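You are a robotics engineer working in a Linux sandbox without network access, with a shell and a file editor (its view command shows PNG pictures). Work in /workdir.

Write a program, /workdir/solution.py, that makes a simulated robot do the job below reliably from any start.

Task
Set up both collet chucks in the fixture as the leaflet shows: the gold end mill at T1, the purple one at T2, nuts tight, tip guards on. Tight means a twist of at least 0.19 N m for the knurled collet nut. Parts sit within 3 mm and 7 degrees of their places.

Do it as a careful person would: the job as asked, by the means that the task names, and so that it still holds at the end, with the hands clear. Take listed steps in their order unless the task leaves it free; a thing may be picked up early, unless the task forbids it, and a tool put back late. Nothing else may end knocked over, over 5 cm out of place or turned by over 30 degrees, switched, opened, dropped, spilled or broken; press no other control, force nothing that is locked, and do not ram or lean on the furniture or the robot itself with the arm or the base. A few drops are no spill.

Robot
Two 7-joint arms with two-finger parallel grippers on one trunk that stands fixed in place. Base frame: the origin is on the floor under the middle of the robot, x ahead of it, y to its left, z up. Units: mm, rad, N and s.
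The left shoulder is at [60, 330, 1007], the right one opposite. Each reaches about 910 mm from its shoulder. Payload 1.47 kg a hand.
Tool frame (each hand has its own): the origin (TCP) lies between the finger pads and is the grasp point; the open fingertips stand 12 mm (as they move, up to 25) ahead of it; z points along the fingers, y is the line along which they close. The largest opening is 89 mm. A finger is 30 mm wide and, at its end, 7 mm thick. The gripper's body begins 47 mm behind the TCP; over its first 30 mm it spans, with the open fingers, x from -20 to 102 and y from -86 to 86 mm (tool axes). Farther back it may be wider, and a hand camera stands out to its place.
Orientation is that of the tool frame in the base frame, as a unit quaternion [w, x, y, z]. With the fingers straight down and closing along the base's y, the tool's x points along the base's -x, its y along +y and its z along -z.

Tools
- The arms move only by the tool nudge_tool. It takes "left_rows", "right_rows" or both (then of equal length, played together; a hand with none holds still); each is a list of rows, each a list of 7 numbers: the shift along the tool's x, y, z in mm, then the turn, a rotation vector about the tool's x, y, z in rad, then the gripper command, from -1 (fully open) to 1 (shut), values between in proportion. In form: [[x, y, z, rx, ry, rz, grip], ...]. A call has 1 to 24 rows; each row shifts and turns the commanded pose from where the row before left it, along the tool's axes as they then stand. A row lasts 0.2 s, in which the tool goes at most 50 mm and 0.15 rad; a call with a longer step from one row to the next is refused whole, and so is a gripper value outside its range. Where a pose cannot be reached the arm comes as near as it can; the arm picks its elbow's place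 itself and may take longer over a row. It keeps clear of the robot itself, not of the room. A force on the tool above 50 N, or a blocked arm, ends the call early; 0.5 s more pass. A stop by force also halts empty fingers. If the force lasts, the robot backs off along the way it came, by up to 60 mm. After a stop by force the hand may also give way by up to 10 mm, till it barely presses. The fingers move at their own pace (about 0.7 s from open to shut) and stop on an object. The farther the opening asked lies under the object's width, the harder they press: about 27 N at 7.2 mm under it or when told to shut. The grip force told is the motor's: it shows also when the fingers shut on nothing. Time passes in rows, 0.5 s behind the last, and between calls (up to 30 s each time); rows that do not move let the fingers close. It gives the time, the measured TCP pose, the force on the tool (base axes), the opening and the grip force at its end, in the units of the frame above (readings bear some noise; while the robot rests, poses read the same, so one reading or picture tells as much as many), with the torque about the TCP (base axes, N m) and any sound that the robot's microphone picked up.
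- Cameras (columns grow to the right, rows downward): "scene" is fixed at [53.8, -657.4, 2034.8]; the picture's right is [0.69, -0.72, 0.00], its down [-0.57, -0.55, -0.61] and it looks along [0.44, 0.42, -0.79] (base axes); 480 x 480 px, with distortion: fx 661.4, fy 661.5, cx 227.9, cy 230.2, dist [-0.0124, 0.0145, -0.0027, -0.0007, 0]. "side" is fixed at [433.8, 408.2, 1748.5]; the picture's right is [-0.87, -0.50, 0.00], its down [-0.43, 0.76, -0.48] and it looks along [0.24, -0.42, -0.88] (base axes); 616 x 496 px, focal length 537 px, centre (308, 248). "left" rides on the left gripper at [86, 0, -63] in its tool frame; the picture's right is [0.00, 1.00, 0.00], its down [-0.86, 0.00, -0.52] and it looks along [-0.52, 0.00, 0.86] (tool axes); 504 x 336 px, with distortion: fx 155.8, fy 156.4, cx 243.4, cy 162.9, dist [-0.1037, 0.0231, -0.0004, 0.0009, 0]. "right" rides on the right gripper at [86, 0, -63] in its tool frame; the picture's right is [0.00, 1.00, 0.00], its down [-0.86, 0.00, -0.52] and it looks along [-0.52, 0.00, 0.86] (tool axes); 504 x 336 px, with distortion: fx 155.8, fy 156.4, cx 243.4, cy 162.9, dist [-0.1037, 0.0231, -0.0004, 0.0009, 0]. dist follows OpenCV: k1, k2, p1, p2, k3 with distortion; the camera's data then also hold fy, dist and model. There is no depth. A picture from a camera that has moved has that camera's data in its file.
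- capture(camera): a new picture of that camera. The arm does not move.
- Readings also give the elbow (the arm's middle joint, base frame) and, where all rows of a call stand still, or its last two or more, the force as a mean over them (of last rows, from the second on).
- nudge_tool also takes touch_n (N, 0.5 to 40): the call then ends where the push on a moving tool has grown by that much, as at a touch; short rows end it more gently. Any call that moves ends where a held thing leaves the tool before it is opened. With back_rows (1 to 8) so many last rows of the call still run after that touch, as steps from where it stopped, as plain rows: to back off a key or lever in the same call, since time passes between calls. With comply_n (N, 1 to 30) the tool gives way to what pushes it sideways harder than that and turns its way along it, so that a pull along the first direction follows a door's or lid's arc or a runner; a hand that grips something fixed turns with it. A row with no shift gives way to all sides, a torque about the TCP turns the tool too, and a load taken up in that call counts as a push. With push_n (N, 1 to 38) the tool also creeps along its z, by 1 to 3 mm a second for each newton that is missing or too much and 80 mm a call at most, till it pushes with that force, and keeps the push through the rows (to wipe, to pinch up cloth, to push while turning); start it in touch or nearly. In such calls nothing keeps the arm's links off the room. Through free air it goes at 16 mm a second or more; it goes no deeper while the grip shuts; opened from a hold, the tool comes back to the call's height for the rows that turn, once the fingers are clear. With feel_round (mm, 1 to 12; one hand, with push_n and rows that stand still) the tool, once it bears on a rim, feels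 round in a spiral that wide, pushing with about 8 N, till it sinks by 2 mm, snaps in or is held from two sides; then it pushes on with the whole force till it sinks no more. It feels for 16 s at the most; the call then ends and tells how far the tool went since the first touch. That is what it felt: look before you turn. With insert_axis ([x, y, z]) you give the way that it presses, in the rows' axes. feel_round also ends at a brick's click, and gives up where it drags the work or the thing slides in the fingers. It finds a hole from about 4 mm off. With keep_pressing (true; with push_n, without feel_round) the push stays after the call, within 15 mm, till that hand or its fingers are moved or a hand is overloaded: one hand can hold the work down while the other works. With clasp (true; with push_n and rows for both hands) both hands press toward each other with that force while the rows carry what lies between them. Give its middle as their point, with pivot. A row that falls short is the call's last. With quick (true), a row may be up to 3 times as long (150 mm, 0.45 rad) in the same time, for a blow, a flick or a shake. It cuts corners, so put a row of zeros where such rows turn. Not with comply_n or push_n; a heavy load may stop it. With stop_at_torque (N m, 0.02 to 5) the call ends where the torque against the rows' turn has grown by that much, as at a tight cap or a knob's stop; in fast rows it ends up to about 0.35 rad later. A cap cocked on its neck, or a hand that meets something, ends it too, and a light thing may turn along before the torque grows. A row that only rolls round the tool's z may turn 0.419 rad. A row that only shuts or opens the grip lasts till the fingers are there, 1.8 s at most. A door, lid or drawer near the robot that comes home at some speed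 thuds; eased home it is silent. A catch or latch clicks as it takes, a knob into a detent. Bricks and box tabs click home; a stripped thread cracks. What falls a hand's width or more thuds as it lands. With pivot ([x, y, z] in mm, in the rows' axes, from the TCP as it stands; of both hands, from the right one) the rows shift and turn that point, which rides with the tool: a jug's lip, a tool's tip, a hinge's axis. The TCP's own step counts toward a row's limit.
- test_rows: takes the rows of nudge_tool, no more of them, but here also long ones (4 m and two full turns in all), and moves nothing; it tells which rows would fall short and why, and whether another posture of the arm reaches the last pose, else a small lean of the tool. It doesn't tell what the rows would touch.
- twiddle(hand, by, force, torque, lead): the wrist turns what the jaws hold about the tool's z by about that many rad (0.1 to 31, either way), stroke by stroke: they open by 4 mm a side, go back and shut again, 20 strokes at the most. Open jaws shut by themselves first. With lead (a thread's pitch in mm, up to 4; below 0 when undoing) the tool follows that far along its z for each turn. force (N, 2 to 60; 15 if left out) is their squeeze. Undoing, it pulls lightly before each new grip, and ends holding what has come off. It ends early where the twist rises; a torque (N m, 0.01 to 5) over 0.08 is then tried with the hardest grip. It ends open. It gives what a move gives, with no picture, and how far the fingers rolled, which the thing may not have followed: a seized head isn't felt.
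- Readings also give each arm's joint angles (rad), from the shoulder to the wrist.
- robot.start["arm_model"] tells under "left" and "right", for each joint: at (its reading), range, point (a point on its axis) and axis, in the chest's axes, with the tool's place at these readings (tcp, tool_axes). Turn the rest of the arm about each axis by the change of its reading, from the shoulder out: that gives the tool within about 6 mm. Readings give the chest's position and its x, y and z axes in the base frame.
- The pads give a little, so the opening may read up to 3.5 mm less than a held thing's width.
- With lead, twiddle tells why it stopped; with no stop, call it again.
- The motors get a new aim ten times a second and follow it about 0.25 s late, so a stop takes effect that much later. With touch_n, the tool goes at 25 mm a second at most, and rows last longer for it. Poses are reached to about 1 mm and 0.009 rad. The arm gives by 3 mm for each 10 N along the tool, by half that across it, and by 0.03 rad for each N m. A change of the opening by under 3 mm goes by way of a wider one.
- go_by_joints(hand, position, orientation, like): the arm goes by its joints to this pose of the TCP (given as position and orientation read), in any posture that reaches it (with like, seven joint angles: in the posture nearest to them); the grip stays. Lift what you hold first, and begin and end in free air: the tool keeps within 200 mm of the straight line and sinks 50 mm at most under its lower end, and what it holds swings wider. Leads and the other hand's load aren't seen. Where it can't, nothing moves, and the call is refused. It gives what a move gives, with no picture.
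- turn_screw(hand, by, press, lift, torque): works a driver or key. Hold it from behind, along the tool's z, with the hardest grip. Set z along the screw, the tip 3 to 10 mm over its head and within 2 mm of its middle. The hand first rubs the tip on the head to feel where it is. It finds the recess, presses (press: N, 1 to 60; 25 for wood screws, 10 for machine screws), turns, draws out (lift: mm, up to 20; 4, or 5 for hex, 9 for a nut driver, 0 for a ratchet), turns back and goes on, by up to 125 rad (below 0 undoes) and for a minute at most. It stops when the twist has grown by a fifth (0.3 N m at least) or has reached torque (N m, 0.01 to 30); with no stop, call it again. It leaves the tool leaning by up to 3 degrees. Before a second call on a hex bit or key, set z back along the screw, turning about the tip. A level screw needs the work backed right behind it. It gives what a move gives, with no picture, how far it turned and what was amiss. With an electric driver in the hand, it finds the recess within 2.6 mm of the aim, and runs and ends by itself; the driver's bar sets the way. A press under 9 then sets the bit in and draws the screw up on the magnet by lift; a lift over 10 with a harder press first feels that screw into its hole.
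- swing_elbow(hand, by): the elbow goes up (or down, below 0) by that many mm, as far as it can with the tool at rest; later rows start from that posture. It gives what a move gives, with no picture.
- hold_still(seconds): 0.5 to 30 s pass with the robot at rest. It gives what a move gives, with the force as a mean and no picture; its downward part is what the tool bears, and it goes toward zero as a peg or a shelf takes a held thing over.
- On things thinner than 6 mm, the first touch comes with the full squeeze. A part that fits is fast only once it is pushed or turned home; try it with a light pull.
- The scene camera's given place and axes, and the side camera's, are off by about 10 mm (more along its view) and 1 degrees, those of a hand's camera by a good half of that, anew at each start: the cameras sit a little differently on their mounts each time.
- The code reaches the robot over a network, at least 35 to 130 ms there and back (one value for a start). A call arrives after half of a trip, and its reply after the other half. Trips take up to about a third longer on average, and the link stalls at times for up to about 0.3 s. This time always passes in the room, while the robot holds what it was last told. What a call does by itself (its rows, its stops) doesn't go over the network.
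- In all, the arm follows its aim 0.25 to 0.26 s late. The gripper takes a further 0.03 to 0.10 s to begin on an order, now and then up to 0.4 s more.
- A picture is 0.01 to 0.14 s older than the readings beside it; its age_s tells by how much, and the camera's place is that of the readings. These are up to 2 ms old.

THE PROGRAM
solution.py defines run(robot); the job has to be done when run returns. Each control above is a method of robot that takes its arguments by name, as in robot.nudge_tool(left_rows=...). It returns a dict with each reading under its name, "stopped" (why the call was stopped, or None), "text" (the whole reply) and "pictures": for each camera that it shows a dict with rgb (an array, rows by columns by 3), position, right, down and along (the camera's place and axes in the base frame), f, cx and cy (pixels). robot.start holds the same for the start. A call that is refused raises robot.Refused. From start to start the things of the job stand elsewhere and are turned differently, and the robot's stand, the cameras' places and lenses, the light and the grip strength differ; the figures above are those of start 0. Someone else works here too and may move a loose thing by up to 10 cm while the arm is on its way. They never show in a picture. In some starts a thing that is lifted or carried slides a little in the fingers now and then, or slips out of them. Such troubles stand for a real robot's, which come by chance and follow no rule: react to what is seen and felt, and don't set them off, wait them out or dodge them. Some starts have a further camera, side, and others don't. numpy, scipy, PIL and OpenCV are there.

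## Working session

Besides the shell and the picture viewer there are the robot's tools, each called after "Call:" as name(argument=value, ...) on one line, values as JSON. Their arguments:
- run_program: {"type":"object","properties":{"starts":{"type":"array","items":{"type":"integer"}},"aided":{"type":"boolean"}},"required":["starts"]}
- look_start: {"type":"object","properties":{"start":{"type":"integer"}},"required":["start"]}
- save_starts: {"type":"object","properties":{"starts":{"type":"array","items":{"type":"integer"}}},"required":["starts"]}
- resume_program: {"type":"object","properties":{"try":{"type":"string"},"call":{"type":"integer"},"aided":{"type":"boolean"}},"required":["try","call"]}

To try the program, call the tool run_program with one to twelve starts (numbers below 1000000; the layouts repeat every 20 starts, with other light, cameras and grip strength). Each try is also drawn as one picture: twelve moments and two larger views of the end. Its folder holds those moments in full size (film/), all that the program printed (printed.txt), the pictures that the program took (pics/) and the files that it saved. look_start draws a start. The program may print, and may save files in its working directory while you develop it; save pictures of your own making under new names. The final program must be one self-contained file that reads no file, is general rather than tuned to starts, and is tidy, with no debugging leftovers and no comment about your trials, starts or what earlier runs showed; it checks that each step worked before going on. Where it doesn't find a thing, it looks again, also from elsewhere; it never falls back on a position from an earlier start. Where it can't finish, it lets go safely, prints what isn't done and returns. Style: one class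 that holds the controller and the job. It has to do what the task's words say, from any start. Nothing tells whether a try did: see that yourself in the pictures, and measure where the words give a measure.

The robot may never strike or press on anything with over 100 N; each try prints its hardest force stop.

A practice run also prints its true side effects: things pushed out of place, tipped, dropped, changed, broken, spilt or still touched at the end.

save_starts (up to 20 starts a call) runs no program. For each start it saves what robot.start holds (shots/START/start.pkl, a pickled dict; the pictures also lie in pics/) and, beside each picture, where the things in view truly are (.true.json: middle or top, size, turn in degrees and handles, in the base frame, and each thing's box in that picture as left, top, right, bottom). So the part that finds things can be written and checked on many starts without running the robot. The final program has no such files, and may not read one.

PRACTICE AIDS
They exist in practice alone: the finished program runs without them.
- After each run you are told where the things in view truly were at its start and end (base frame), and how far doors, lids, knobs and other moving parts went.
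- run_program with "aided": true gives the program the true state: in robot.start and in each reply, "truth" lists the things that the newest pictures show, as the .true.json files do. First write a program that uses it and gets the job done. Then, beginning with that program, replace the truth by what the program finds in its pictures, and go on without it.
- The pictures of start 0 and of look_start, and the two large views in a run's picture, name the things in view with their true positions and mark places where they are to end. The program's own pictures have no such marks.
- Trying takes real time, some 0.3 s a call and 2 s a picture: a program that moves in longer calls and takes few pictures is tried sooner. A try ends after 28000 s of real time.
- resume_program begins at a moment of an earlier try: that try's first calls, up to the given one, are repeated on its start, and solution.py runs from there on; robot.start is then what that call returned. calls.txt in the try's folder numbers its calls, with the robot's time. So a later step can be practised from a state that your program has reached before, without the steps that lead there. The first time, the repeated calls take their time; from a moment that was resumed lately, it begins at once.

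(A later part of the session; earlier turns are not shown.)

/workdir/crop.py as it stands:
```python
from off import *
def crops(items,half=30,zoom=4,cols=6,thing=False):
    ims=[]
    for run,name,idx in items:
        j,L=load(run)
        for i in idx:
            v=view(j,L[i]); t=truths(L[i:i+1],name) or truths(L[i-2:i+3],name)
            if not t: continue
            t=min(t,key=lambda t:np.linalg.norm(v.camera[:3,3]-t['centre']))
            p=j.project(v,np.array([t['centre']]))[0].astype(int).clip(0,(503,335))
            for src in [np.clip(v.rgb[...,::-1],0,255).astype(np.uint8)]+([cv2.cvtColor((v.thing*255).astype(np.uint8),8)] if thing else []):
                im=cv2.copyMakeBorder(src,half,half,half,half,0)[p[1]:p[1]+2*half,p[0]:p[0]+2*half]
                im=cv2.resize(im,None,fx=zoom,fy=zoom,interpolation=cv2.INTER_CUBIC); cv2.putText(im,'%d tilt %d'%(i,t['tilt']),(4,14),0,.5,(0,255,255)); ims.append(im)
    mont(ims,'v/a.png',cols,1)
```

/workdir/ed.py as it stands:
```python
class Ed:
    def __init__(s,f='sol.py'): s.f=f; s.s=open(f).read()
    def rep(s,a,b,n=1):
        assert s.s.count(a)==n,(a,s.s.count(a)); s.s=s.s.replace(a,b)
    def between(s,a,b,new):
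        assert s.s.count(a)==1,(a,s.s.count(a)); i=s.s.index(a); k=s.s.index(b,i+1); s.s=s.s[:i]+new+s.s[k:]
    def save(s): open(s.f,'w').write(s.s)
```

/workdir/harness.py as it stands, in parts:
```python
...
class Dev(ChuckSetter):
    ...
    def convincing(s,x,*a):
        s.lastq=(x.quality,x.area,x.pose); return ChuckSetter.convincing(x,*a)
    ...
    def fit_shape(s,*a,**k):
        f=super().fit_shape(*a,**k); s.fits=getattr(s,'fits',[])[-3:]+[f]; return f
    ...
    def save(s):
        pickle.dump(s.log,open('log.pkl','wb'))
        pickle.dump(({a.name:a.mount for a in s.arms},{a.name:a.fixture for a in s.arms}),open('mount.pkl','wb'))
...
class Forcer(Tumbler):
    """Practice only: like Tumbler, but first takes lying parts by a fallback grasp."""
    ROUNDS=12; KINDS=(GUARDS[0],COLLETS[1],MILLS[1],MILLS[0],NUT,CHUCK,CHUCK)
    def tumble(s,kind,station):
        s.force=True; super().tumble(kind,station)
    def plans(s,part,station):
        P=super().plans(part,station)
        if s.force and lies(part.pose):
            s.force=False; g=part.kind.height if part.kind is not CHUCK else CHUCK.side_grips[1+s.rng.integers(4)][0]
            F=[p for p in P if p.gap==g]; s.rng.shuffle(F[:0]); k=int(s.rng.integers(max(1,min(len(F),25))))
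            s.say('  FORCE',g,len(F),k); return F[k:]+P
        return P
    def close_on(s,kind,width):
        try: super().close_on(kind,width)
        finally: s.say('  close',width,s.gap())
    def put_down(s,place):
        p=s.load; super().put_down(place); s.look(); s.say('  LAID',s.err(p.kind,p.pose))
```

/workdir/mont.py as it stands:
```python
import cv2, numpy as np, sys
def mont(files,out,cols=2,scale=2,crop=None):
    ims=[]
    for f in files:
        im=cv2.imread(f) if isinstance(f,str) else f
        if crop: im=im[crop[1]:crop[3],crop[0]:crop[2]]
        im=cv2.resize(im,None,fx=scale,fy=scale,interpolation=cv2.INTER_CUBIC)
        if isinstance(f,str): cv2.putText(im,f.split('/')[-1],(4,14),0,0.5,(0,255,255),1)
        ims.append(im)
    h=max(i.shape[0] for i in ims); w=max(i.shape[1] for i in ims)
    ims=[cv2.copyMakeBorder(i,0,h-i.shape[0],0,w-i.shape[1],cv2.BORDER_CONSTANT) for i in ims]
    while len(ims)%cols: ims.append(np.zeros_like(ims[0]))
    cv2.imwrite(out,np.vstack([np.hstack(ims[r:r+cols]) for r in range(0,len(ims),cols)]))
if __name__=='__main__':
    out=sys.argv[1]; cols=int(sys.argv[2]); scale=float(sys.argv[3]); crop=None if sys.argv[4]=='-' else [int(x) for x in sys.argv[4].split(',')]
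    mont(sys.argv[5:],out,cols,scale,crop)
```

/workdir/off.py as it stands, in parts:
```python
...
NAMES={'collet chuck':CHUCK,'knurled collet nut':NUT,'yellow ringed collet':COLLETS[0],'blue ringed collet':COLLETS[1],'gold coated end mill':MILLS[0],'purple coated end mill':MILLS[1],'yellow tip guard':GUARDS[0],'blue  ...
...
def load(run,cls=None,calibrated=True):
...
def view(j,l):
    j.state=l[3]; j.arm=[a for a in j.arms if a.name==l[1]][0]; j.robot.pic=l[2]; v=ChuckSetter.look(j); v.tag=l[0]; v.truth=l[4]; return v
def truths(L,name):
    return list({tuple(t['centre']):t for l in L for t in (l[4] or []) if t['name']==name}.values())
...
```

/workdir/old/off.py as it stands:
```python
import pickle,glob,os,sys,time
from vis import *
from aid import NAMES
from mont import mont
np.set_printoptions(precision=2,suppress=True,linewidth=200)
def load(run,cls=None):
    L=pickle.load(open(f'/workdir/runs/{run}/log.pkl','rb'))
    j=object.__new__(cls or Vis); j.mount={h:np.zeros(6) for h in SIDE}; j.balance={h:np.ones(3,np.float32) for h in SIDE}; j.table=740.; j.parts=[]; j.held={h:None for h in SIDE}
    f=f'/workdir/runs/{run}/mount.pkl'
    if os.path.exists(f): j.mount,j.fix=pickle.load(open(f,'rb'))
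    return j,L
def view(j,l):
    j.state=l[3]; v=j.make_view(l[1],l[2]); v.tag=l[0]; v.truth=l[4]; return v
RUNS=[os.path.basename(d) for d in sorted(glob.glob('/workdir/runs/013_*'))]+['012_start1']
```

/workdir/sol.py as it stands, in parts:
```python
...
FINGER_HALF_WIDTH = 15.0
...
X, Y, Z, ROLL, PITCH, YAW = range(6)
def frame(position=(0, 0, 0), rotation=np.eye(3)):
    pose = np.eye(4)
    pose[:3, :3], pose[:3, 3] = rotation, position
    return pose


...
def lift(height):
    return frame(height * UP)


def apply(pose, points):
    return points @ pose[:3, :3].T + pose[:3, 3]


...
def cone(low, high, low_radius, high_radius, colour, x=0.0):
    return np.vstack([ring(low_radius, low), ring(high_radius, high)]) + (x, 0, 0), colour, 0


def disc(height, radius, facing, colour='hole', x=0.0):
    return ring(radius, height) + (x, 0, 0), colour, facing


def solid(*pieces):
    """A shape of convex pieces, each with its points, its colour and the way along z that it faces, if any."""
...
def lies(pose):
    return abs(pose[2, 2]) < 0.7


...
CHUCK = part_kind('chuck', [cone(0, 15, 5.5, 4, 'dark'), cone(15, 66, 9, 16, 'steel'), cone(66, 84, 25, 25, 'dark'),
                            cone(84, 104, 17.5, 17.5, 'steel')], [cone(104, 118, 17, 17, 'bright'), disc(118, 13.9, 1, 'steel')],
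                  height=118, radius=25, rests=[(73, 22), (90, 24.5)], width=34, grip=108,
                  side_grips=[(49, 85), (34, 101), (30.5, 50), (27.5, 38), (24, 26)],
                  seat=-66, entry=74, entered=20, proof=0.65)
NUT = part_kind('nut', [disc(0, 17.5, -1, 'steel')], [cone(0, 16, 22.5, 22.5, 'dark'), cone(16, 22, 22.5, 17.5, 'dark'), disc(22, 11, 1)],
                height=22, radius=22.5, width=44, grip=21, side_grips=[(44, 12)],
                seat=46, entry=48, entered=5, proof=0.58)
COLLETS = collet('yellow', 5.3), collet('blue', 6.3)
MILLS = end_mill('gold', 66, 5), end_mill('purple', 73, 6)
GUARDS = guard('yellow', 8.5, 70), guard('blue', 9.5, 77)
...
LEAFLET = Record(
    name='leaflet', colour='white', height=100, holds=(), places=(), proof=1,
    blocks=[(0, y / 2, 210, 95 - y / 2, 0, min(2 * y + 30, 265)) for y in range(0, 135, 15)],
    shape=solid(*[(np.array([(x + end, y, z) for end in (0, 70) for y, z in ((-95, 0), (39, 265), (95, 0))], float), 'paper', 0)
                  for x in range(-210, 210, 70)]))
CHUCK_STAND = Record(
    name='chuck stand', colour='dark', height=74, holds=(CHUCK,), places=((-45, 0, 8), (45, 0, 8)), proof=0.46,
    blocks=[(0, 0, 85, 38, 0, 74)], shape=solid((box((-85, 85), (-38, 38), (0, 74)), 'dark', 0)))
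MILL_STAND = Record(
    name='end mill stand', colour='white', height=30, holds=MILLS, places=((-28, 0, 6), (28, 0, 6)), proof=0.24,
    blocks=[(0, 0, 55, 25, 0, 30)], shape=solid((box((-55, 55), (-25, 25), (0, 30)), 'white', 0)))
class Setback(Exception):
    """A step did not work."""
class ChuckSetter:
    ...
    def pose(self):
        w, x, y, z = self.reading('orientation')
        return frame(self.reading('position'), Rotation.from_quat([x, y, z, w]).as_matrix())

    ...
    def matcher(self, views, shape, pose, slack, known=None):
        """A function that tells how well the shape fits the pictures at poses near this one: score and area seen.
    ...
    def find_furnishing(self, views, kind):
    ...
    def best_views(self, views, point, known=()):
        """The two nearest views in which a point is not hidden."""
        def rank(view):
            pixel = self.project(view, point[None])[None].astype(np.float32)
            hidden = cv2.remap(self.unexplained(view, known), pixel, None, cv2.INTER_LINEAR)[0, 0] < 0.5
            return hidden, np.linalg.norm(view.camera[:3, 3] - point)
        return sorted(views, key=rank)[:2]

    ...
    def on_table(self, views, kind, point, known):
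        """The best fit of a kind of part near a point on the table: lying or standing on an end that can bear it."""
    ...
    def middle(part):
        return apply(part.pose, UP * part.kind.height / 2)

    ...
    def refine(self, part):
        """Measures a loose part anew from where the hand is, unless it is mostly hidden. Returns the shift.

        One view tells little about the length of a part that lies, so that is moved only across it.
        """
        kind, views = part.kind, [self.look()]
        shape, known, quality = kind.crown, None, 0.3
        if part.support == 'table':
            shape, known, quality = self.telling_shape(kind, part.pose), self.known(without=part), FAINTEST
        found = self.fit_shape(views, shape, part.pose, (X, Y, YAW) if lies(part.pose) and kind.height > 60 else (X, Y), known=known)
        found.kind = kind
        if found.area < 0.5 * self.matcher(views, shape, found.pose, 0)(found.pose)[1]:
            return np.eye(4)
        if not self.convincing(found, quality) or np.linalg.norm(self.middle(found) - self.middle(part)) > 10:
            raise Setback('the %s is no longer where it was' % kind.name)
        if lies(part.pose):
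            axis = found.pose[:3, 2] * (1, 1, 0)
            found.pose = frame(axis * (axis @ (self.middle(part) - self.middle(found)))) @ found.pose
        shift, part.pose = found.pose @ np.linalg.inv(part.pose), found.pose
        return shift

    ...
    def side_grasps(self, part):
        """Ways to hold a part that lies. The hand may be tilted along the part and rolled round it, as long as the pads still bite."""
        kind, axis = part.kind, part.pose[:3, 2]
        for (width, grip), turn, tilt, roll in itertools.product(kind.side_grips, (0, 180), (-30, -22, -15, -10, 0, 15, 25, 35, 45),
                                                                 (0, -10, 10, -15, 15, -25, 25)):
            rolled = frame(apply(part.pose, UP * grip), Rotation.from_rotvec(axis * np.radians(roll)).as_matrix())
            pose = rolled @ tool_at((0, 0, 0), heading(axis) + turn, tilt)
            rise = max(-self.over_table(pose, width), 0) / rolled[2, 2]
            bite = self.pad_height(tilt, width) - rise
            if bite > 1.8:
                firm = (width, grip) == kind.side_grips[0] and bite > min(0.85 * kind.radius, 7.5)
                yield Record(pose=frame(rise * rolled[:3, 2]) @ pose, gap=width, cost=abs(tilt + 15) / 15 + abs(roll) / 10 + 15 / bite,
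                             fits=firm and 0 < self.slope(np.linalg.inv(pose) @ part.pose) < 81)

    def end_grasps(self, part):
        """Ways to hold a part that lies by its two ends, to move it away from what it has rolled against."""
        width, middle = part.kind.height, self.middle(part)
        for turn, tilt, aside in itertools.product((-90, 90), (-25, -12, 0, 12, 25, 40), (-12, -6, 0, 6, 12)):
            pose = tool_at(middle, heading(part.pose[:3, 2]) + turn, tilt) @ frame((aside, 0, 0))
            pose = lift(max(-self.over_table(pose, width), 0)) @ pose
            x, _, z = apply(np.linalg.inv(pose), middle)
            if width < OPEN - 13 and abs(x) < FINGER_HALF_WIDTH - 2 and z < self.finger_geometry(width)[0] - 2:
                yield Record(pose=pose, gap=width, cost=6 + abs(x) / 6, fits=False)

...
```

Call:
run_program(starts=[1,5,10,18], aided=true)

```text
start 1: the program ran to its end; ended at 852 s after 571 calls; force stops 0; side effects: none; picture: runs/031_start1/film.png
truly, at the start (base frame, mm): collet chuck middle [738.0, 272.0, 807.0], turned -50.0 degrees; yellow ringed collet middle [657.0, -188.0, 758.0], turned 111.0 degrees; gold coated end mill middle [778.0, -322.0, 779.0], turned 70.0 degrees; yellow tip guard middle [605.0, -226.0, 752.0], turned 76.0 degrees; collet chuck middle [705.0, 189.0, 807.0], turned -8.0 degrees; blue ringed collet middle [606.0, -288.0, 758.0], turned 103.0 degrees; purple coated end mill middle [758.0, -375.0, 782.0], turned 110.0 degrees; blue tip guard middle [595.0, -339.0, 752.0], turned 75.0 degrees; knurled collet nut middle [569.0, 105.0, 751.0], turned 114.0 degrees; knurled collet nut middle [529.0, 232.0, 751.0], turned 97.0 degrees
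truly, at the end (base frame, mm): collet chuck middle [738.0, 272.0, 807.0], turned -50.0 degrees; yellow ringed collet middle [657.0, -188.0, 758.0], turned 111.0 degrees; gold coated end mill middle [567.0, -235.0, 745.0], turned -69.0 degrees; yellow tip guard middle [635.0, -274.0, 748.0], turned 29.0 degrees; collet chuck middle [705.0, 189.0, 807.0], turned -8.0 degrees; blue ringed collet middle [606.0, -288.0, 758.0], turned 103.0 degrees; purple coated end mill middle [588.0, 189.0, 746.0], turned -140.0 degrees; blue tip guard middle [595.0, -339.0, 752.0], turned 75.0 degrees; knurled collet nut middle [549.0, -157.0, 751.0], turned 57.0 degrees; knurled collet nut middle [652.0, -55.0, 751.0], turned 134.0 degrees; chuck stand middle [722.0, 231.0, 777.0], turned -112.0 degrees; end mill stand middle [767.0, -348.0, 755.0], turned -110.0 degrees

start 5: the program ran to its end; ended at 750 s after 504 calls; force stops 0; side effects: none; picture: runs/031_start5/film.png
truly, at the start (base frame, mm): collet chuck middle [685.0, 248.0, 807.0], turned -4.0 degrees; yellow ringed collet middle [633.0, -184.0, 758.0], turned 64.0 degrees; gold coated end mill middle [753.0, -279.0, 779.0], turned 69.0 degrees; yellow tip guard middle [579.0, -305.0, 752.0], turned 71.0 degrees; collet chuck middle [722.0, 165.0, 807.0], turned 38.0 degrees; blue ringed collet middle [722.0, -407.0, 758.0], turned 83.0 degrees; purple coated end mill middle [733.0, -331.0, 782.0], turned 109.0 degrees; blue tip guard middle [526.0, -326.0, 752.0], turned 73.0 degrees; knurled collet nut middle [542.0, 47.0, 751.0], turned 94.0 degrees; knurled collet nut middle [542.0, 285.0, 751.0], turned 121.0 degrees
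truly, at the end (base frame, mm): collet chuck middle [685.0, 248.0, 807.0], turned -4.0 degrees; yellow ringed collet middle [635.0, -262.0, 758.0], turned 56.0 degrees; gold coated end mill middle [753.0, -279.0, 779.0], turned 69.0 degrees; yellow tip guard middle [521.0, -297.0, 752.0], turned 109.0 degrees; collet chuck middle [609.0, -69.0, 764.0], turned -157.0 degrees; blue ringed collet middle [615.0, -475.0, 753.0], turned -87.0 degrees; purple coated end mill middle [733.0, -331.0, 782.0], turned 109.0 degrees; blue tip guard middle [526.0, -326.0, 752.0], turned 73.0 degrees; knurled collet nut middle [586.0, 205.0, 751.0], turned 125.0 degrees; knurled collet nut middle [652.0, 28.0, 751.0], turned 126.0 degrees; chuck stand middle [703.0, 207.0, 777.0], turned -66.0 degrees; end mill stand middle [743.0, -305.0, 755.0], turned -111.0 degrees

start 10: the program ran to its end; ended at 827 s after 539 calls; force stops 0; side effects: none; picture: runs/031_start10/film.png
truly, at the start (base frame, mm): collet chuck middle [674.0, 300.0, 807.0], turned 0.0 degrees; yellow ringed collet middle [640.0, -202.0, 758.0], turned 75.0 degrees; gold coated end mill middle [734.0, -326.0, 779.0], turned 112.0 degrees; yellow tip guard middle [538.0, -319.0, 752.0], turned 98.0 degrees; collet chuck middle [716.0, 220.0, 807.0], turned 42.0 degrees; blue ringed collet middle [639.0, -405.0, 758.0], turned 61.0 degrees; purple coated end mill middle [755.0, -378.0, 782.0], turned 152.0 degrees; blue tip guard middle [517.0, -251.0, 752.0], turned 100.0 degrees; knurled collet nut middle [577.0, 98.0, 751.0], turned 122.0 degrees; knurled collet nut middle [577.0, 203.0, 751.0], turned 67.0 degrees; chuck stand middle [695.0, 260.0, 777.0], turned -62.0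 degrees
truly, at the end (base frame, mm): collet chuck middle [674.0, 300.0, 807.0], turned 0.0 degrees; yellow ringed collet middle [640.0, -202.0, 758.0], turned 75.0 degrees; gold coated end mill middle [734.0, -327.0, 779.0], turned 111.0 degrees; yellow tip guard middle [640.0, -128.0, 748.0], turned 112.0 degrees; collet chuck middle [610.0, -353.0, 761.0], turned 39.0 degrees; blue ringed collet middle [639.0, -405.0, 758.0], turned 61.0 degrees; purple coated end mill middle [597.0, -58.0, 746.0], turned -21.0 degrees; blue tip guard middle [517.0, -251.0, 752.0], turned 100.0 degrees; knurled collet nut middle [577.0, 98.0, 751.0], turned 122.0 degrees; knurled collet nut middle [577.0, 203.0, 751.0], turned 67.0 degrees; chuck stand middle [695.0, 260.0, 777.0], turned -62.0 degrees; end mill stand middle [744.0, -353.0, 755.0], turned -69.0 degrees

start 18: the program ran to its end; ended at 710 s after 469 calls; force stops 0; side effects: cc mill on the floor; picture: runs/031_start18/film.png
truly, at the start (base frame, mm): collet chuck middle [726.0, 285.0, 807.0], turned -30.0 degrees; yellow ringed collet middle [580.0, -176.0, 758.0], turned 56.0 degrees; gold coated end mill middle [738.0, -281.0, 779.0], turned 56.0 degrees; yellow tip guard middle [541.0, -283.0, 752.0], turned 98.0 degrees; collet chuck middle [722.0, 195.0, 807.0], turned 12.0 degrees; blue ringed collet middle [681.0, -397.0, 758.0], turned 71.0 degrees; purple coated end mill middle [707.0, -327.0, 782.0], turned 96.0 degrees; blue tip guard middle [625.0, -363.0, 752.0], turned 119.0 degrees; knurled collet nut middle [612.0, 70.0, 751.0], turned 95.0 degrees; knurled collet nut middle [553.0, 264.0, 751.0], turned 92.0 degrees; chuck stand middle [724.0, 240.0,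 777.0], turned -92.0 degrees; end mill stand middle [723.0, -304.0, 755.0], turned -124.0 degrees
truly, at the end (base frame, mm): collet chuck middle [616.0, -125.0, 765.0], turned -141.0 degrees; yellow ringed collet middle [580.0, -176.0, 758.0], turned 56.0 degrees; gold coated end mill middle [610.0, -39.0, 745.0], turned -90.0 degrees; yellow tip guard middle [541.0, -283.0, 752.0], turned 98.0 degrees; collet chuck middle [723.0, 195.0, 807.0], turned 13.0 degrees; blue ringed collet middle [622.0, 121.0, 752.0], turned 97.0 degrees; purple coated end mill middle [281.0, -176.0, 6.0], turned -43.0 degrees; blue tip guard middle [625.0, -363.0, 752.0], turned 119.0 degrees; knurled collet nut middle [612.0, 69.0, 751.0], turned 96.0 degrees; knurled collet nut middle [553.0, 264.0, 751.0], turned 92.0 degrees; chuck stand middle [725.0, 240.0, 777.0], turned -91.0 degrees; end mill stand middle [723.0, -304.0, 755.0], turned -124.0 degrees
```

```bash
cd /workdir; for d in runs/031_*; do echo "== $d"; grep -h "STEP\|FORCE\|LAID\|SETBACK\|HELD\|MISSING\|Trace\|Error\|RELAY" $d/dev.txt | sed -E 's/stock (#[0-9]+).*MISSING/stock \1 MISSING/; s/ t [0-9.]+ call [0-9]+.*//; s/plan \[[^]]*\]/plan/' | cut -c1-110 | awk '/^STEP/{printf "\n%s |",$2; next}{printf "%s |",$0}' | sed 's/  */ /g' | cut -c1-330; echo; done
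```

```text
== runs/031_start1

ytg | HELD err [-0.4 -0.5 -0.9] tilt 0 yaw 14 |
ytg | FORCE 25 68 5 | plan right cost 20.3 az -41->-41 tilt 12->12 roll 0 RELAY call 92 | LAID err [-1.1 -0.9 1.7] tilt 90 yaw 1 hd 91 | HELD err [ 0.1 0.2 -1.3] tilt 0 yaw 12 |
ytg | FORCE 25 12 7 | plan right cost 36.3 az 208->208 tilt -25->-25 roll -0 RELAY call 152 | SETBACK the yellow tip guard is no longer where it was |
gem | HELD err [-0.1 0.1 -0.5] tilt 0 yaw 97 |
gem | FORCE 66 37 18 | plan right cost 23.4 az 119->119 tilt 0->0 roll 0 RELAY call 204 | LAID err [-0.6 -0.4 0.8] tilt 90 yaw -7 hd 83 | HELD err [-1.4 -0.4 -0.4] tilt 0 yaw -83 |
gem | FORCE 66 51 22 | plan right cost 30.7 az -64->-64 tilt -0->-0 roll 0 RELAY call 266 | LAID err [-0.5 0.5 0.9] tilt 90 yaw 6 hd 98 | HELD err [-0.9 -0.5 0.1] tilt 0 yaw -105 |
n | HELD err [-2. 1.5 -0.8] tilt 0 yaw 74 |
n | HELD err [-1.8 -0.1 -0.1] tilt 0 yaw 121 |
n | HELD err [-1.2 -0.3 -0.9] tilt 0 yaw 92 |
pem | HELD err [ 0.2 0.6 -0.8] tilt 0 yaw 141 |
pem | FORCE 73 62 4 | plan right cost 21.1 az -60->-60 tilt -0->-0 roll 0 RELAY call 452 | LAID err [2.3 0.8 0.7] tilt 90 yaw -160 hd -75 | HELD err [-1.2 -1. -1. ] tilt 0 yaw -39 |
pem | FORCE 73 68 6 | plan right cost 20.7 az 72->72 tilt 40->40 roll 0 RELAY call 514 | LAID err [-1. -1.5 0.5] tilt 90 yaw -129 hd -37 | HELD err [-1.3 0.9 0.2] tilt 1 yaw -115 |

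== runs/031_start10

c | HELD err [-2.4 0.6 -1.3] tilt 2 yaw 35 |
c | FORCE 24 147 16 | plan right cost 21.7 az -2->-2 tilt 27->27 roll -24 RELAY call 91 | SETBACK stopped in row 4 (right hand): the held thing left the tool; the commanded pose is now the measured |
c | FORCE 30.5 114 16 | plan right cost 24.0 az 14->14 tilt 16->16 roll -14 RELAY call 126 | SETBACK stopped in row 14 (right hand): the force on the tool changed by as much as was asked; the commanded |
pem | HELD err [ 0.6 0.3 -0.2] tilt 0 yaw 154 |
pem | FORCE 73 36 15 | plan right cost 23.1 az -80->-80 tilt -0->-0 roll 0 RELAY call 181 | LAID err [-0.2 0.3 0.6] tilt 90 yaw -151 hd -62 | HELD err [-1.6 -0.6 0.8] tilt 0 yaw -38 |
pem | FORCE 73 56 15 | plan right cost 22.4 az 96->96 tilt 0->0 roll 0 RELAY call 243 | LAID err [1.1 1.4 0.8] tilt 90 yaw -140 hd -49 | HELD err [-1. 0.2 0.5] tilt 0 yaw -7 |
c | FORCE 34 87 8 | plan left cost 21.0 az 0->0 tilt -13->-13 roll 24 RELAY call 304 | SETBACK stopped in row 13 (left hand): the force on the tool changed by as much as was asked; the commanded |
c | FORCE 34 101 18 | plan left cost 20.9 az 2->2 tilt 45->45 roll 0 RELAY call 331 | LAID err [2.1 4.9 1.1] tilt 74 yaw 65 hd 65 | HELD err [-0.2 -0.4 -0.3] tilt 1 yaw 17 |
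c | FORCE 30.5 109 0 | plan right cost 16.7 az 41->41 tilt -15->-15 roll 0 RELAY call 393 | SETBACK stopped in row 13 (right hand): the force on the tool changed by as much as was asked; the commanded |
ytg | HELD err [ 0.5 -0.1 -0.2] tilt 0 yaw 144 |
ytg | HELD err [ 0.3 0. -0.8] tilt 0 yaw -159 |
ytg | FORCE 25 60 11 | plan right cost 20.6 az 78->78 tilt 12->12 roll 0 RELAY call 484 | LAID err [ 0.6 -0. 1.1] tilt 90 yaw -3 hd 87 | HELD err [-0.9 -0.7 -1.8] tilt 0 yaw 11 |

== runs/031_start18

bc | HELD err [ 0.2 0.5 -0.5] tilt 0 yaw 56 |
bc | FORCE 36 92 1 | plan right cost 20.6 az -56->-56 tilt -12->-12 roll 0 RELAY call 92 | LAID err [-1.8 -1.7 0.4] tilt 90 yaw -134 hd -44 | HELD err [-1.3 -0.7 -0.1] tilt 0 yaw -124 |
bc | FORCE 36 0 0 | HELD err [-1. 1. -0.2] tilt 0 yaw 0 |
pem | HELD err [ 0.9 0.4 -0.4] tilt 1 yaw 123 |
pem | FORCE 73 28 0 | plan right cost 20.9 az -12->-12 tilt 0->0 roll 0 RELAY call 221 | SETBACK the fingers missed the purple end mill |stock #71 MISSING ['purple end mill'] |
pem | SETBACK none found |stock #75 MISSING ['purple end mill'] |
gem | HELD err [-0.1 0.4 -0.1] tilt 0 yaw 70 |stock #83 MISSING ['purple end mill'] |
gem | HELD err [ 0.7 0.5 -0.2] tilt 1 yaw 54 |stock #93 MISSING ['purple end mill'] |
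gem | FORCE 66 31 0 | plan right cost 20.4 az -62->-62 tilt -0->-0 roll 0 RELAY call 323 | LAID err [-0.1 0.1 1. ] tilt 90 yaw -151 hd -62 | HELD err [-1.2 -0.7 -0.3] tilt 0 yaw -127 |stock #110 MISSING ['purple end mill'] |
c | HELD err [-0.7 -0.2 -0.6] tilt 2 yaw -60 |stock #118 MISSING ['purple end mill'] |
c | FORCE 27.5 0 0 | SETBACK the arm fell short |
c | FORCE 24 0 0 | HELD err [ -4.9 -1.6 -31.3] tilt 163 yaw -3 |

== runs/031_start5

c | HELD err [-1.4 0.8 -0.1] tilt 2 yaw 25 |
c | FORCE 24 209 1 | plan left cost 15.3 az -47->-47 tilt -0->-0 roll 0 RELAY call 90 | SETBACK the chuck is no longer where it was |
c | FORCE 24 207 17 | plan right cost 17.0 az -42->-42 tilt -10->-10 roll 10 RELAY call 120 | LAID err [-7.8 10.6 15.9] tilt 74 yaw -47 hd 129 | HELD err [-0.9 -0.1 1.5] tilt 1 yaw -153 |
n | HELD err [-1.6 0.6 -1. ] tilt 0 yaw 101 |
n | HELD err [-0.1 -0.1 -1. ] tilt 0 yaw 95 |
n | HELD err [ 0.3 0.1 -0.5] tilt 0 yaw 139 |
bc | HELD err [ 0.1 -0.2 -0.4] tilt 0 yaw 48 |
bc | FORCE 36 58 21 | plan right cost 22.9 az 90->90 tilt 12->12 roll 0 RELAY call 304 | LAID err [ 1.3 -0.8 0. ] tilt 90 yaw -21 hd 69 | HELD err [-0.7 -0.6 0.2] tilt 0 yaw -152 |
bc | FORCE 36 66 18 | plan right cost 20.9 az -56->-56 tilt 40->40 roll 0 RELAY call 366 | LAID err [-23.5 6.5 0.3] tilt 90 yaw -16 hd 74 | HELD err [-0.7 -0.1 0.5] tilt 1 yaw -147 |
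c | FORCE 34 148 16 | plan right cost 17.0 az 26->26 tilt 25->25 roll 15 RELAY call 430 | SETBACK stopped in row 14 (right hand): the force on the tool changed by as much as was asked; the commanded |
c | FORCE 34 146 7 | plan right cost 15.9 az 27->27 tilt 15->15 roll -10 RELAY call 457 | SETBACK stopped in row 14 (right hand): the force on the tool changed by as much as was asked; the commanded |
c | FORCE 34 145 9 | plan right cost 16.1 az 26->26 tilt 0->0 roll 15 RELAY call 483 | SETBACK the chuck is moving |
```

```bash
cd /workdir && tail -24 runs/031_start18/dev.txt | cut -c1-250; echo; grep -B6 -A1 "SETBACK the chuck is\|SETBACK the yellow" runs/031_start5/dev.txt runs/031_start1/dev.txt -h | cut -c1-200 | grep -v "^stock"; grep -B9 "fingers missed" runs/031_start18/dev.txt | cut -c1-200
```

```text
STEP c 1 t 587.4 call 402
  examine #121 lying q0.46 err [ 25.1 -21.4  -0.8] tilt 90 yaw 44 hd 139
  FORCE 27.5 0 0
  plan [658.1 155.6 764.2] right cost 16.0 az 139->18 tilt -15->75 roll 15  call 413
    miss [ -39.9   26.6 -129.    -0.    -0.1    4.9] rows 23 call 414 [ 41.  62.  18.  22. -31.  82. -86.] ['right hand out of reach, approached as far as the arm can: row 18 (row 18: the arm is stretched; short by 11.0 mm and 0.052 rad)']
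  SETBACK the arm fell short t 614.0 call 414 [ 0.7  1.1  0.3  0.4 -0.5  1.4 -1.5] 89.0
    miss [ 2.7 -6.3 17.4  0.2 -0.1 -0. ] rows 3 call 415 [ 43.  59.   9.  26. -23.  80. -87.] ['right hand out of reach, approached as far as the arm can: row 1 (row 1: the arm is stretched; short by 8.0 mm and 0.0 rad)']
stock #125 leafl 2/0 chuck 3/-1 end m 2/-0 c 0.9 q0.67 c!lying 33.7 q0.43 n 1.1 q0.70 n 1.6 q0.72 gem!lying 1.1 q0.58 ytg 1.1 q0.74 btg 0.8 q0.68 yc 1.5 q0.26 bc!lying 64.3 q0.45 pem!lying 877.3 q0.37
STEP c 1 t 631.6 call 427
  examine #128 lying q0.40 err [ 20.9 -24.3  -0.8] tilt 90 yaw 44 hd 129
  FORCE 24 0 0
  plan [653.9 152.7 764.2] right cost 15.1 az 129->18 tilt -15->75 roll 25  call 436
  refine #128 q0.45 a1950 err [ 20.4 -18.9  -0.8] tilt 90 yaw 44 hd 139
  refine #129 q0.46 a2036 err [ 18.9 -19.4  -0.8] tilt 90 yaw 44 hd 139
  refine #130 q0.46 a2036 err [ 18.9 -19.4  -0.8] tilt 90 yaw 44 hd 139
  touch over end [0.2 0.5 6. ] stopped in row 11 (right hand) F [ 0.7 -0.3  0. ] gap 61.8 call 444
  close 49 51.2
  bend [ 18.  14.   0. 146.   1. -50.  -0.] gap 49.6 t 674.4
  HELD err [ -4.9  -1.6 -31.3] tilt 163 yaw -3
  bend [ 16.   6.   2. 117.  -1.  35.   0.] gap 49.6 t 680.4
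  DROP chuck [547.2 -83.1 775.9]
  release foot [547.2 -83.1 775.9] gap 49.6
stock #136 leafl 3/0 chuck 3/-0 end m 3/-1 c 0.8 q0.67 c!lying 1.4 q0.50 n 0.7 q0.69 n 1.9 q0.73 btg 1.2 q0.68 ytg 1.1 q0.77 gem!lying 1.1 q0.55 bc!lying 0.9 q0.56 yc 2.1 q0.26 pem!lying 856.9 q0.15
END t 710.1 calls 469 pics 136 cpu 96

  examine #27 lying q0.50 err [-3.3 -0.5  0.6] tilt 74 yaw -46 hd 133
  FORCE 24 209 1
  plan [534.7 -19.5 761.6] left cost 15.3 az -47->-47 tilt -0->-0 roll 0 RELAY call 90
  refine #27 q0.65 a2777 err [ 2.2 -2.   0.6] tilt 74 yaw -46 hd 133
  refine #28 q0.67 a2196 err [ 1.4 -1.   0.6] tilt 74 yaw -46 hd 133
  refine #29 q0.59 a6829 err [  8.1 -10.7   0.6] tilt 74 yaw -46 hd 134
  SETBACK the chuck is no longer where it was t 147.0 call 97 [ 0.5  0.8  0.2  1.5 -0.2  0.9 -0.1] 36.5
--
  examine #146 lying q0.48 err [29.6 14.4 -0.1] tilt 90 yaw -154 hd -154
  FORCE 34 145 9
  plan [637.6 -55.6 763.9] right cost 16.1 az 26->26 tilt 0->0 roll 15 RELAY call 483
  refine #146 q0.52 a4207 err [31.7 15.9 -0.1] tilt 90 yaw -154 hd -155
  refine #147 q0.54 a3663 err [29.7 14.2 -0.1] tilt 90 yaw -154 hd -159
  refine #148 q0.50 a8680 err [35.8 17.3 -0.1] tilt 90 yaw -157 hd -161
  SETBACK the chuck is moving t 725.5 call 490 [ 0.5  0.7 -0.   1.6 -0.3  0.9  0.4] 47.0
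--
STEP ytg 1 t 211.8 call 145
  examine #45 lying q0.83 err [ 0.  -0.6 -0.1] tilt 90 yaw 29 hd 118
  FORCE 25 12 7
  plan [ 635.  -274.6  747.9] right cost 36.3 az 208->208 tilt -25->-25 roll -0 RELAY call 152
  refine #45 q-0.15 a514 err [ 1.3  1.4 -0.1] tilt 90 yaw 29 hd 118
  SETBACK the yellow tip guard is no longer where it was t 229.9 call 154 [ 0.3  0.4 -0.2  2.1  0.8  0.3  2.1] 88.7
  plan [ 558.6 -112.9  745.4] right cost 20.9 az -12->-12 tilt 0->0 roll 0 RELAY call 221
  refine #64 q0.68 a1124 err [-0.   0.5 -0.6] tilt 90 yaw 168 hd -103
  refine #65 q0.68 a1124 err [ 85.  -69.5  17.4] tilt 110 yaw -19 hd -103
    ['heard: thud']
  refine #66 q0.68 a1124 err [278.   62.5 739.4] tilt 90 yaw -43 hd -103
  touch over end [ 1.2 -0.5  1.8] None F [1.  1.7 2.4] gap 86.0 call 229
    miss [ 3.3 -1.7 -7.   0.   0.4  0. ] rows 1 call 231 [ 22.  30.   3. 113.  -2.  37.  39.] []
    miss [ 3.2 -1.7 -7.   0.   0.4  0. ] rows 1 call 232 [ 22.  30.   3. 113.  -2.  37.  38.] []
  close 73 88.9
  SETBACK the fingers missed the purple end mill t 345.8 call 232 [ 0.4  0.5  0.   2.  -0.   0.7  0.7] 88.9
```

```bash
cd /workdir && python - <<'EOF'
from crop import *
crops([('031_start18','collet chuck',[118,119,120,125,126,127]),('031_start5','collet chuck',[143,144,145]),('029_start3','collet chuck',[32,33,34])],half=70,zoom=2,cols=6,thing=True)
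EOF
```

```text
(no output)
```

View /workdir/v/a.png

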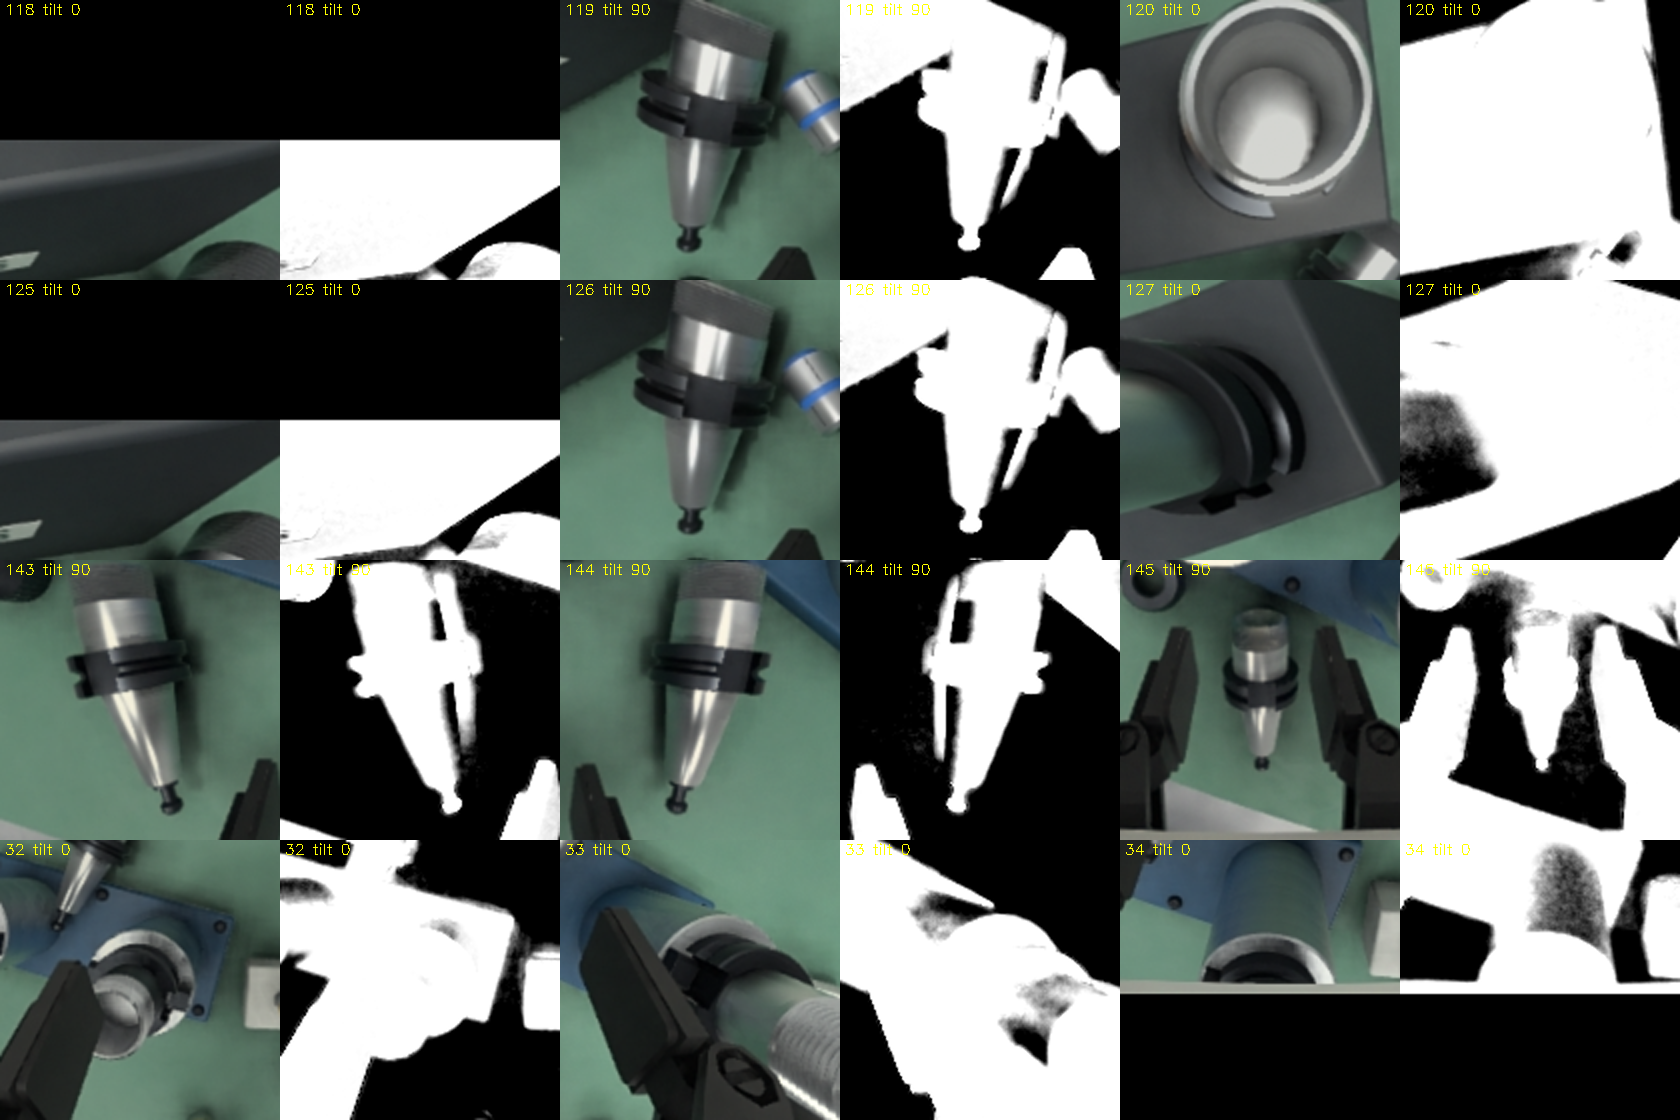

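```bash
cd /workdir && cat > t22.py <<'EOF'
from off import *
cases=[]
for d in sorted(glob.glob('runs/029_*')+glob.glob('runs/03[01]_*')+['runs/025_start8']):
    run=d[5:]; j,L=load(run); last=None
    for i in range(4,len(L)-3):
        if 'examine' in L[i][0] and L[i][0].split()[-1]=='c' and 'examine' not in L[i-1][0]:
            k=i
            while 'examine' in L[k][0]: k+=1
            ts=[t for t in truths(L[i:k],'collet chuck') if t['tilt']>30]
            if not ts or (last is not None and np.linalg.norm(last-ts[0]['centre'])<3): continue
            last=np.array(ts[0]['centre'])
            s=max(m for m in range(i) if 'survey' in L[m][0]); T={(t['name'],tuple(np.round(t['centre'],-1))):t for l in L[s-3:s+1] for t in l[4]}
            j.loose=[]; j.fitted=[]; del j.furniture[1:]
            sv=[view(j,l) for l in L[s-3:s+1]]
            for kind in (LEAFLET, CHUCK_STAND, MILL_STAND): j.find_furnishing(sv,kind)
            known=list(j.furniture)+[Record(kind=NAMES[t['name']],pose=frame(t['centre'])@lift(-NAMES[t['name']].height/2)) for t in T.values() if t['name'] in NAMES and t['tilt']<10]
            moved=not any(np.linalg.norm(last-t['centre'])<5 for t in T.values())
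            cases.append((run,i,j,[view(j,l) for l in L[i:k]],None if moved else sv,known,ts[0]))
def model(nose,taper,collar):
    return solid(cone(0,15,5.5,4,'dark'),cone(15,66,9,16,taper),cone(66,84,25,25,'dark'),cone(84,104,17.5,17.5,collar),cone(104,118,17,17,nose),disc(118,13.9,1,'steel'))
for v in (('bright','steel','steel'),('steel','steel','steel'),('dark','steel','steel')):
    CHUCK.shape=model(*v); o=[];o2=[]
    for run,i,j,views,sv,known,t in cases:
        p=np.array(t['centre'])+(8,-8,0)
        f=j.on_table(views,CHUCK,p,known); o.append('%.0f'%np.linalg.norm(j.middle(f)-t['centre']))
        if sv: f=j.on_table(j.best_views(sv,p,known),CHUCK,p,known); o2.append('%.0f'%np.linalg.norm(j.middle(f)-t['centre']))
    print(v,'\n ',' '.join(o),'\n ',' '.join(o2),flush=True)
print([(c[0][1:3]+c[0][9:],c[1],c[6]['tilt']) for c in cases])
EOF
OMP_NUM_THREADS=1 python t22.py
```

```text
('bright', 'steel', 'steel') 
  1 2 1 1 1 3 2 1 1 3 3 1 2 1 1 1 1 1 1 2 1 3 1 1 2 2 3 1 1 1 3 2 33 
  22 1 2 3 2 2 2 1 4 3 2 4 2 1 4 2 2 2 2 2 2 3 4 3 3 4 3 3 35
('steel', 'steel', 'steel') 
  2 2 1 1 1 3 2 2 2 2 2 1 2 1 1 1 1 1 1 2 2 2 2 1 2 2 2 1 1 1 3 2 1 
  2 1 3 3 2 3 3 1 4 3 2 4 1 1 4 2 2 2 2 2 1 4 2 2 3 4 2 3 3
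('dark', 'steel', 'steel') 
  1 1 1 1 1 3 2 1 2 2 3 1 2 1 1 1 1 1 1 2 1 5 1 3 2 2 2 1 1 1 2 2 1 
  4 1 3 2 2 2 3 1 4 3 1 3 2 1 4 2 2 2 2 5 1 4 2 2 2 4 1 3 3
[('258', 56, 73), ('291', 32, 90), ('2914', 32, 73), ('2918', 32, 90), ('2918', 38, 90), ('293', 32, 93), ('295', 32, 90), ('295', 44, 73), ('301', 32, 73), ('301', 52, 177), ('301', 84, 177), ('3010', 32, 73), ('3010', 44, 74), ('3011', 32, 90), ('3014', 32, 73), ('3014', 44, 74), ('3014', 50, 73), ('3018', 32, 73), ('3018', 43, 73), ('303', 32, 73), ('305', 32, 74), ('305', 44, 71), ('307', 38, 73), ('307', 49, 74), ('3110', 24, 73), ('3110', 34, 74), ('3110', 94, 74), ('3110', 101, 74), ('3110', 112, 74), ('3118', 118, 90), ('315', 24, 74), ('315', 41, 74), ('315', 125, 90)]
```

```bash
cd /workdir && cat > e4.py <<'EOF'
from ed import Ed
e=Ed()
e.rep("[cone(104, 118, 17, 17, 'bright'), disc(118, 13.9, 1, 'steel')],","[cone(104, 118, 17, 17, 'steel'), disc(118, 13.9, 1, 'steel')],")
e.rep("side_grips=[(49, 85), (34, 101), (30.5, 50), (27.5, 38), (24, 26)],\n                  seat=-66, entry=74, entered=20, proof=0.65)\n",
      "side_grips=[(49, 85), (34, 107), (29, 43), (27, 36)],\n                  seat=-66, entry=74, entered=20, proof=0.65)\n"
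      "CHUCK.crown = solid(cone(104, 118, 17, 17, 'bright'), disc(118, 13.9, 1, 'steel'))  # Upright, the thread catches the light.\n")
e.rep('''            if bite > 1.8:
                firm''','''            x, y, _ = np.abs(apply(np.linalg.inv(pose) @ part.pose, kind.shape.points)).T
            if bite > 1.8 and not np.any((x < FINGER_HALF_WIDTH + 5) & (y > width / 2 + 4)):
                firm''')
e.rep("cost=6 + abs(x) / 6, fits=False)","cost=3 + width / part.kind.radius + abs(x) / 6, fits=False)")
e.between("        found = self.fit_shape(views, shape, part.pose, (X, Y, YAW) if lies","        shift, part.pose = found.pose",'''        open_area, whole_area = [self.matcher(views, shape, part.pose, 0, others)(part.pose)[1] for others in (known, None)]
        if open_area < 0.5 * whole_area:
            return np.eye(4)
        found = self.fit_shape(views, shape, part.pose, (X, Y, YAW) if lies(part.pose) and kind.height > 60 else (X, Y), known=known)
        found.kind = kind
        axis = found.pose[:3, 2] * (1, 1, 0) * lies(part.pose)
        along = axis @ (self.middle(found) - self.middle(part))
        found.pose = frame(-along * axis) @ found.pose
        moved = max(np.linalg.norm(self.middle(found) - self.middle(part)) / 10, abs(along) / max(10, kind.height / 5))
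        if moved > 1 or not self.convincing(found, quality):
            raise Setback('the %s is no longer where it was' % kind.name)
''')
e.save()
EOF
python e4.py && sed -n '/def refine/,/return shift/p' sol.py && python - <<'EOF'
from ed import Ed
e=Ed('harness.py')
e.rep("ROUNDS=12; KINDS=(GUARDS[0],COLLETS[1],MILLS[1],MILLS[0],NUT,CHUCK,CHUCK)","ROUNDS=6; KINDS=(CHUCK,)")
e.rep("s.rng.integers(4)][0]","s.rng.integers(3)][0]")
e.save()
EOF
sed -n 160,175p runs/030_start1/calls.txt | tr '\n' ';'
```

```text
    def refine(self, part):
        """Measures a loose part anew from where the hand is, unless it is mostly hidden. Returns the shift.

        One view tells little about the length of a part that lies, so that is moved only across it.
        """
        kind, views = part.kind, [self.look()]
        shape, known, quality = kind.crown, None, 0.3
        if part.support == 'table':
            shape, known, quality = self.telling_shape(kind, part.pose), self.known(without=part), FAINTEST
        open_area, whole_area = [self.matcher(views, shape, part.pose, 0, others)(part.pose)[1] for others in (known, None)]
        if open_area < 0.5 * whole_area:
            return np.eye(4)
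        found = self.fit_shape(views, shape, part.pose, (X, Y, YAW) if lies(part.pose) and kind.height > 60 else (X, Y), known=known)
        found.kind = kind
        axis = found.pose[:3, 2] * (1, 1, 0) * lies(part.pose)
        along = axis @ (self.middle(found) - self.middle(part))
        found.pose = frame(-along * axis) @ found.pose
        moved = max(np.linalg.norm(self.middle(found) - self.middle(part)) / 10, abs(along) / max(10, kind.height / 5))
        if moved > 1 or not self.convincing(found, quality):
            raise Setback('the %s is no longer where it was' % kind.name)
        shift, part.pose = found.pose @ np.linalg.inv(part.pose), found.pose
        return shift
160 243.6 s nudge_tool;161 243.7 s capture;162 246.7 s nudge_tool;163 247.5 s nudge_tool;164 249.0 s nudge_tool;165 253.4 s nudge_tool;166 254.8 s nudge_tool;167 256.2 s nudge_tool;168 257.5 s nudge_tool;169 258.5 s nudge_tool;170 260.3 s nudge_tool;171 260.4 s capture;172 262.4 s nudge_tool;173 262.5 s capture;174 263.8 s nudge_tool;175 264.6 s nudge_tool;
```

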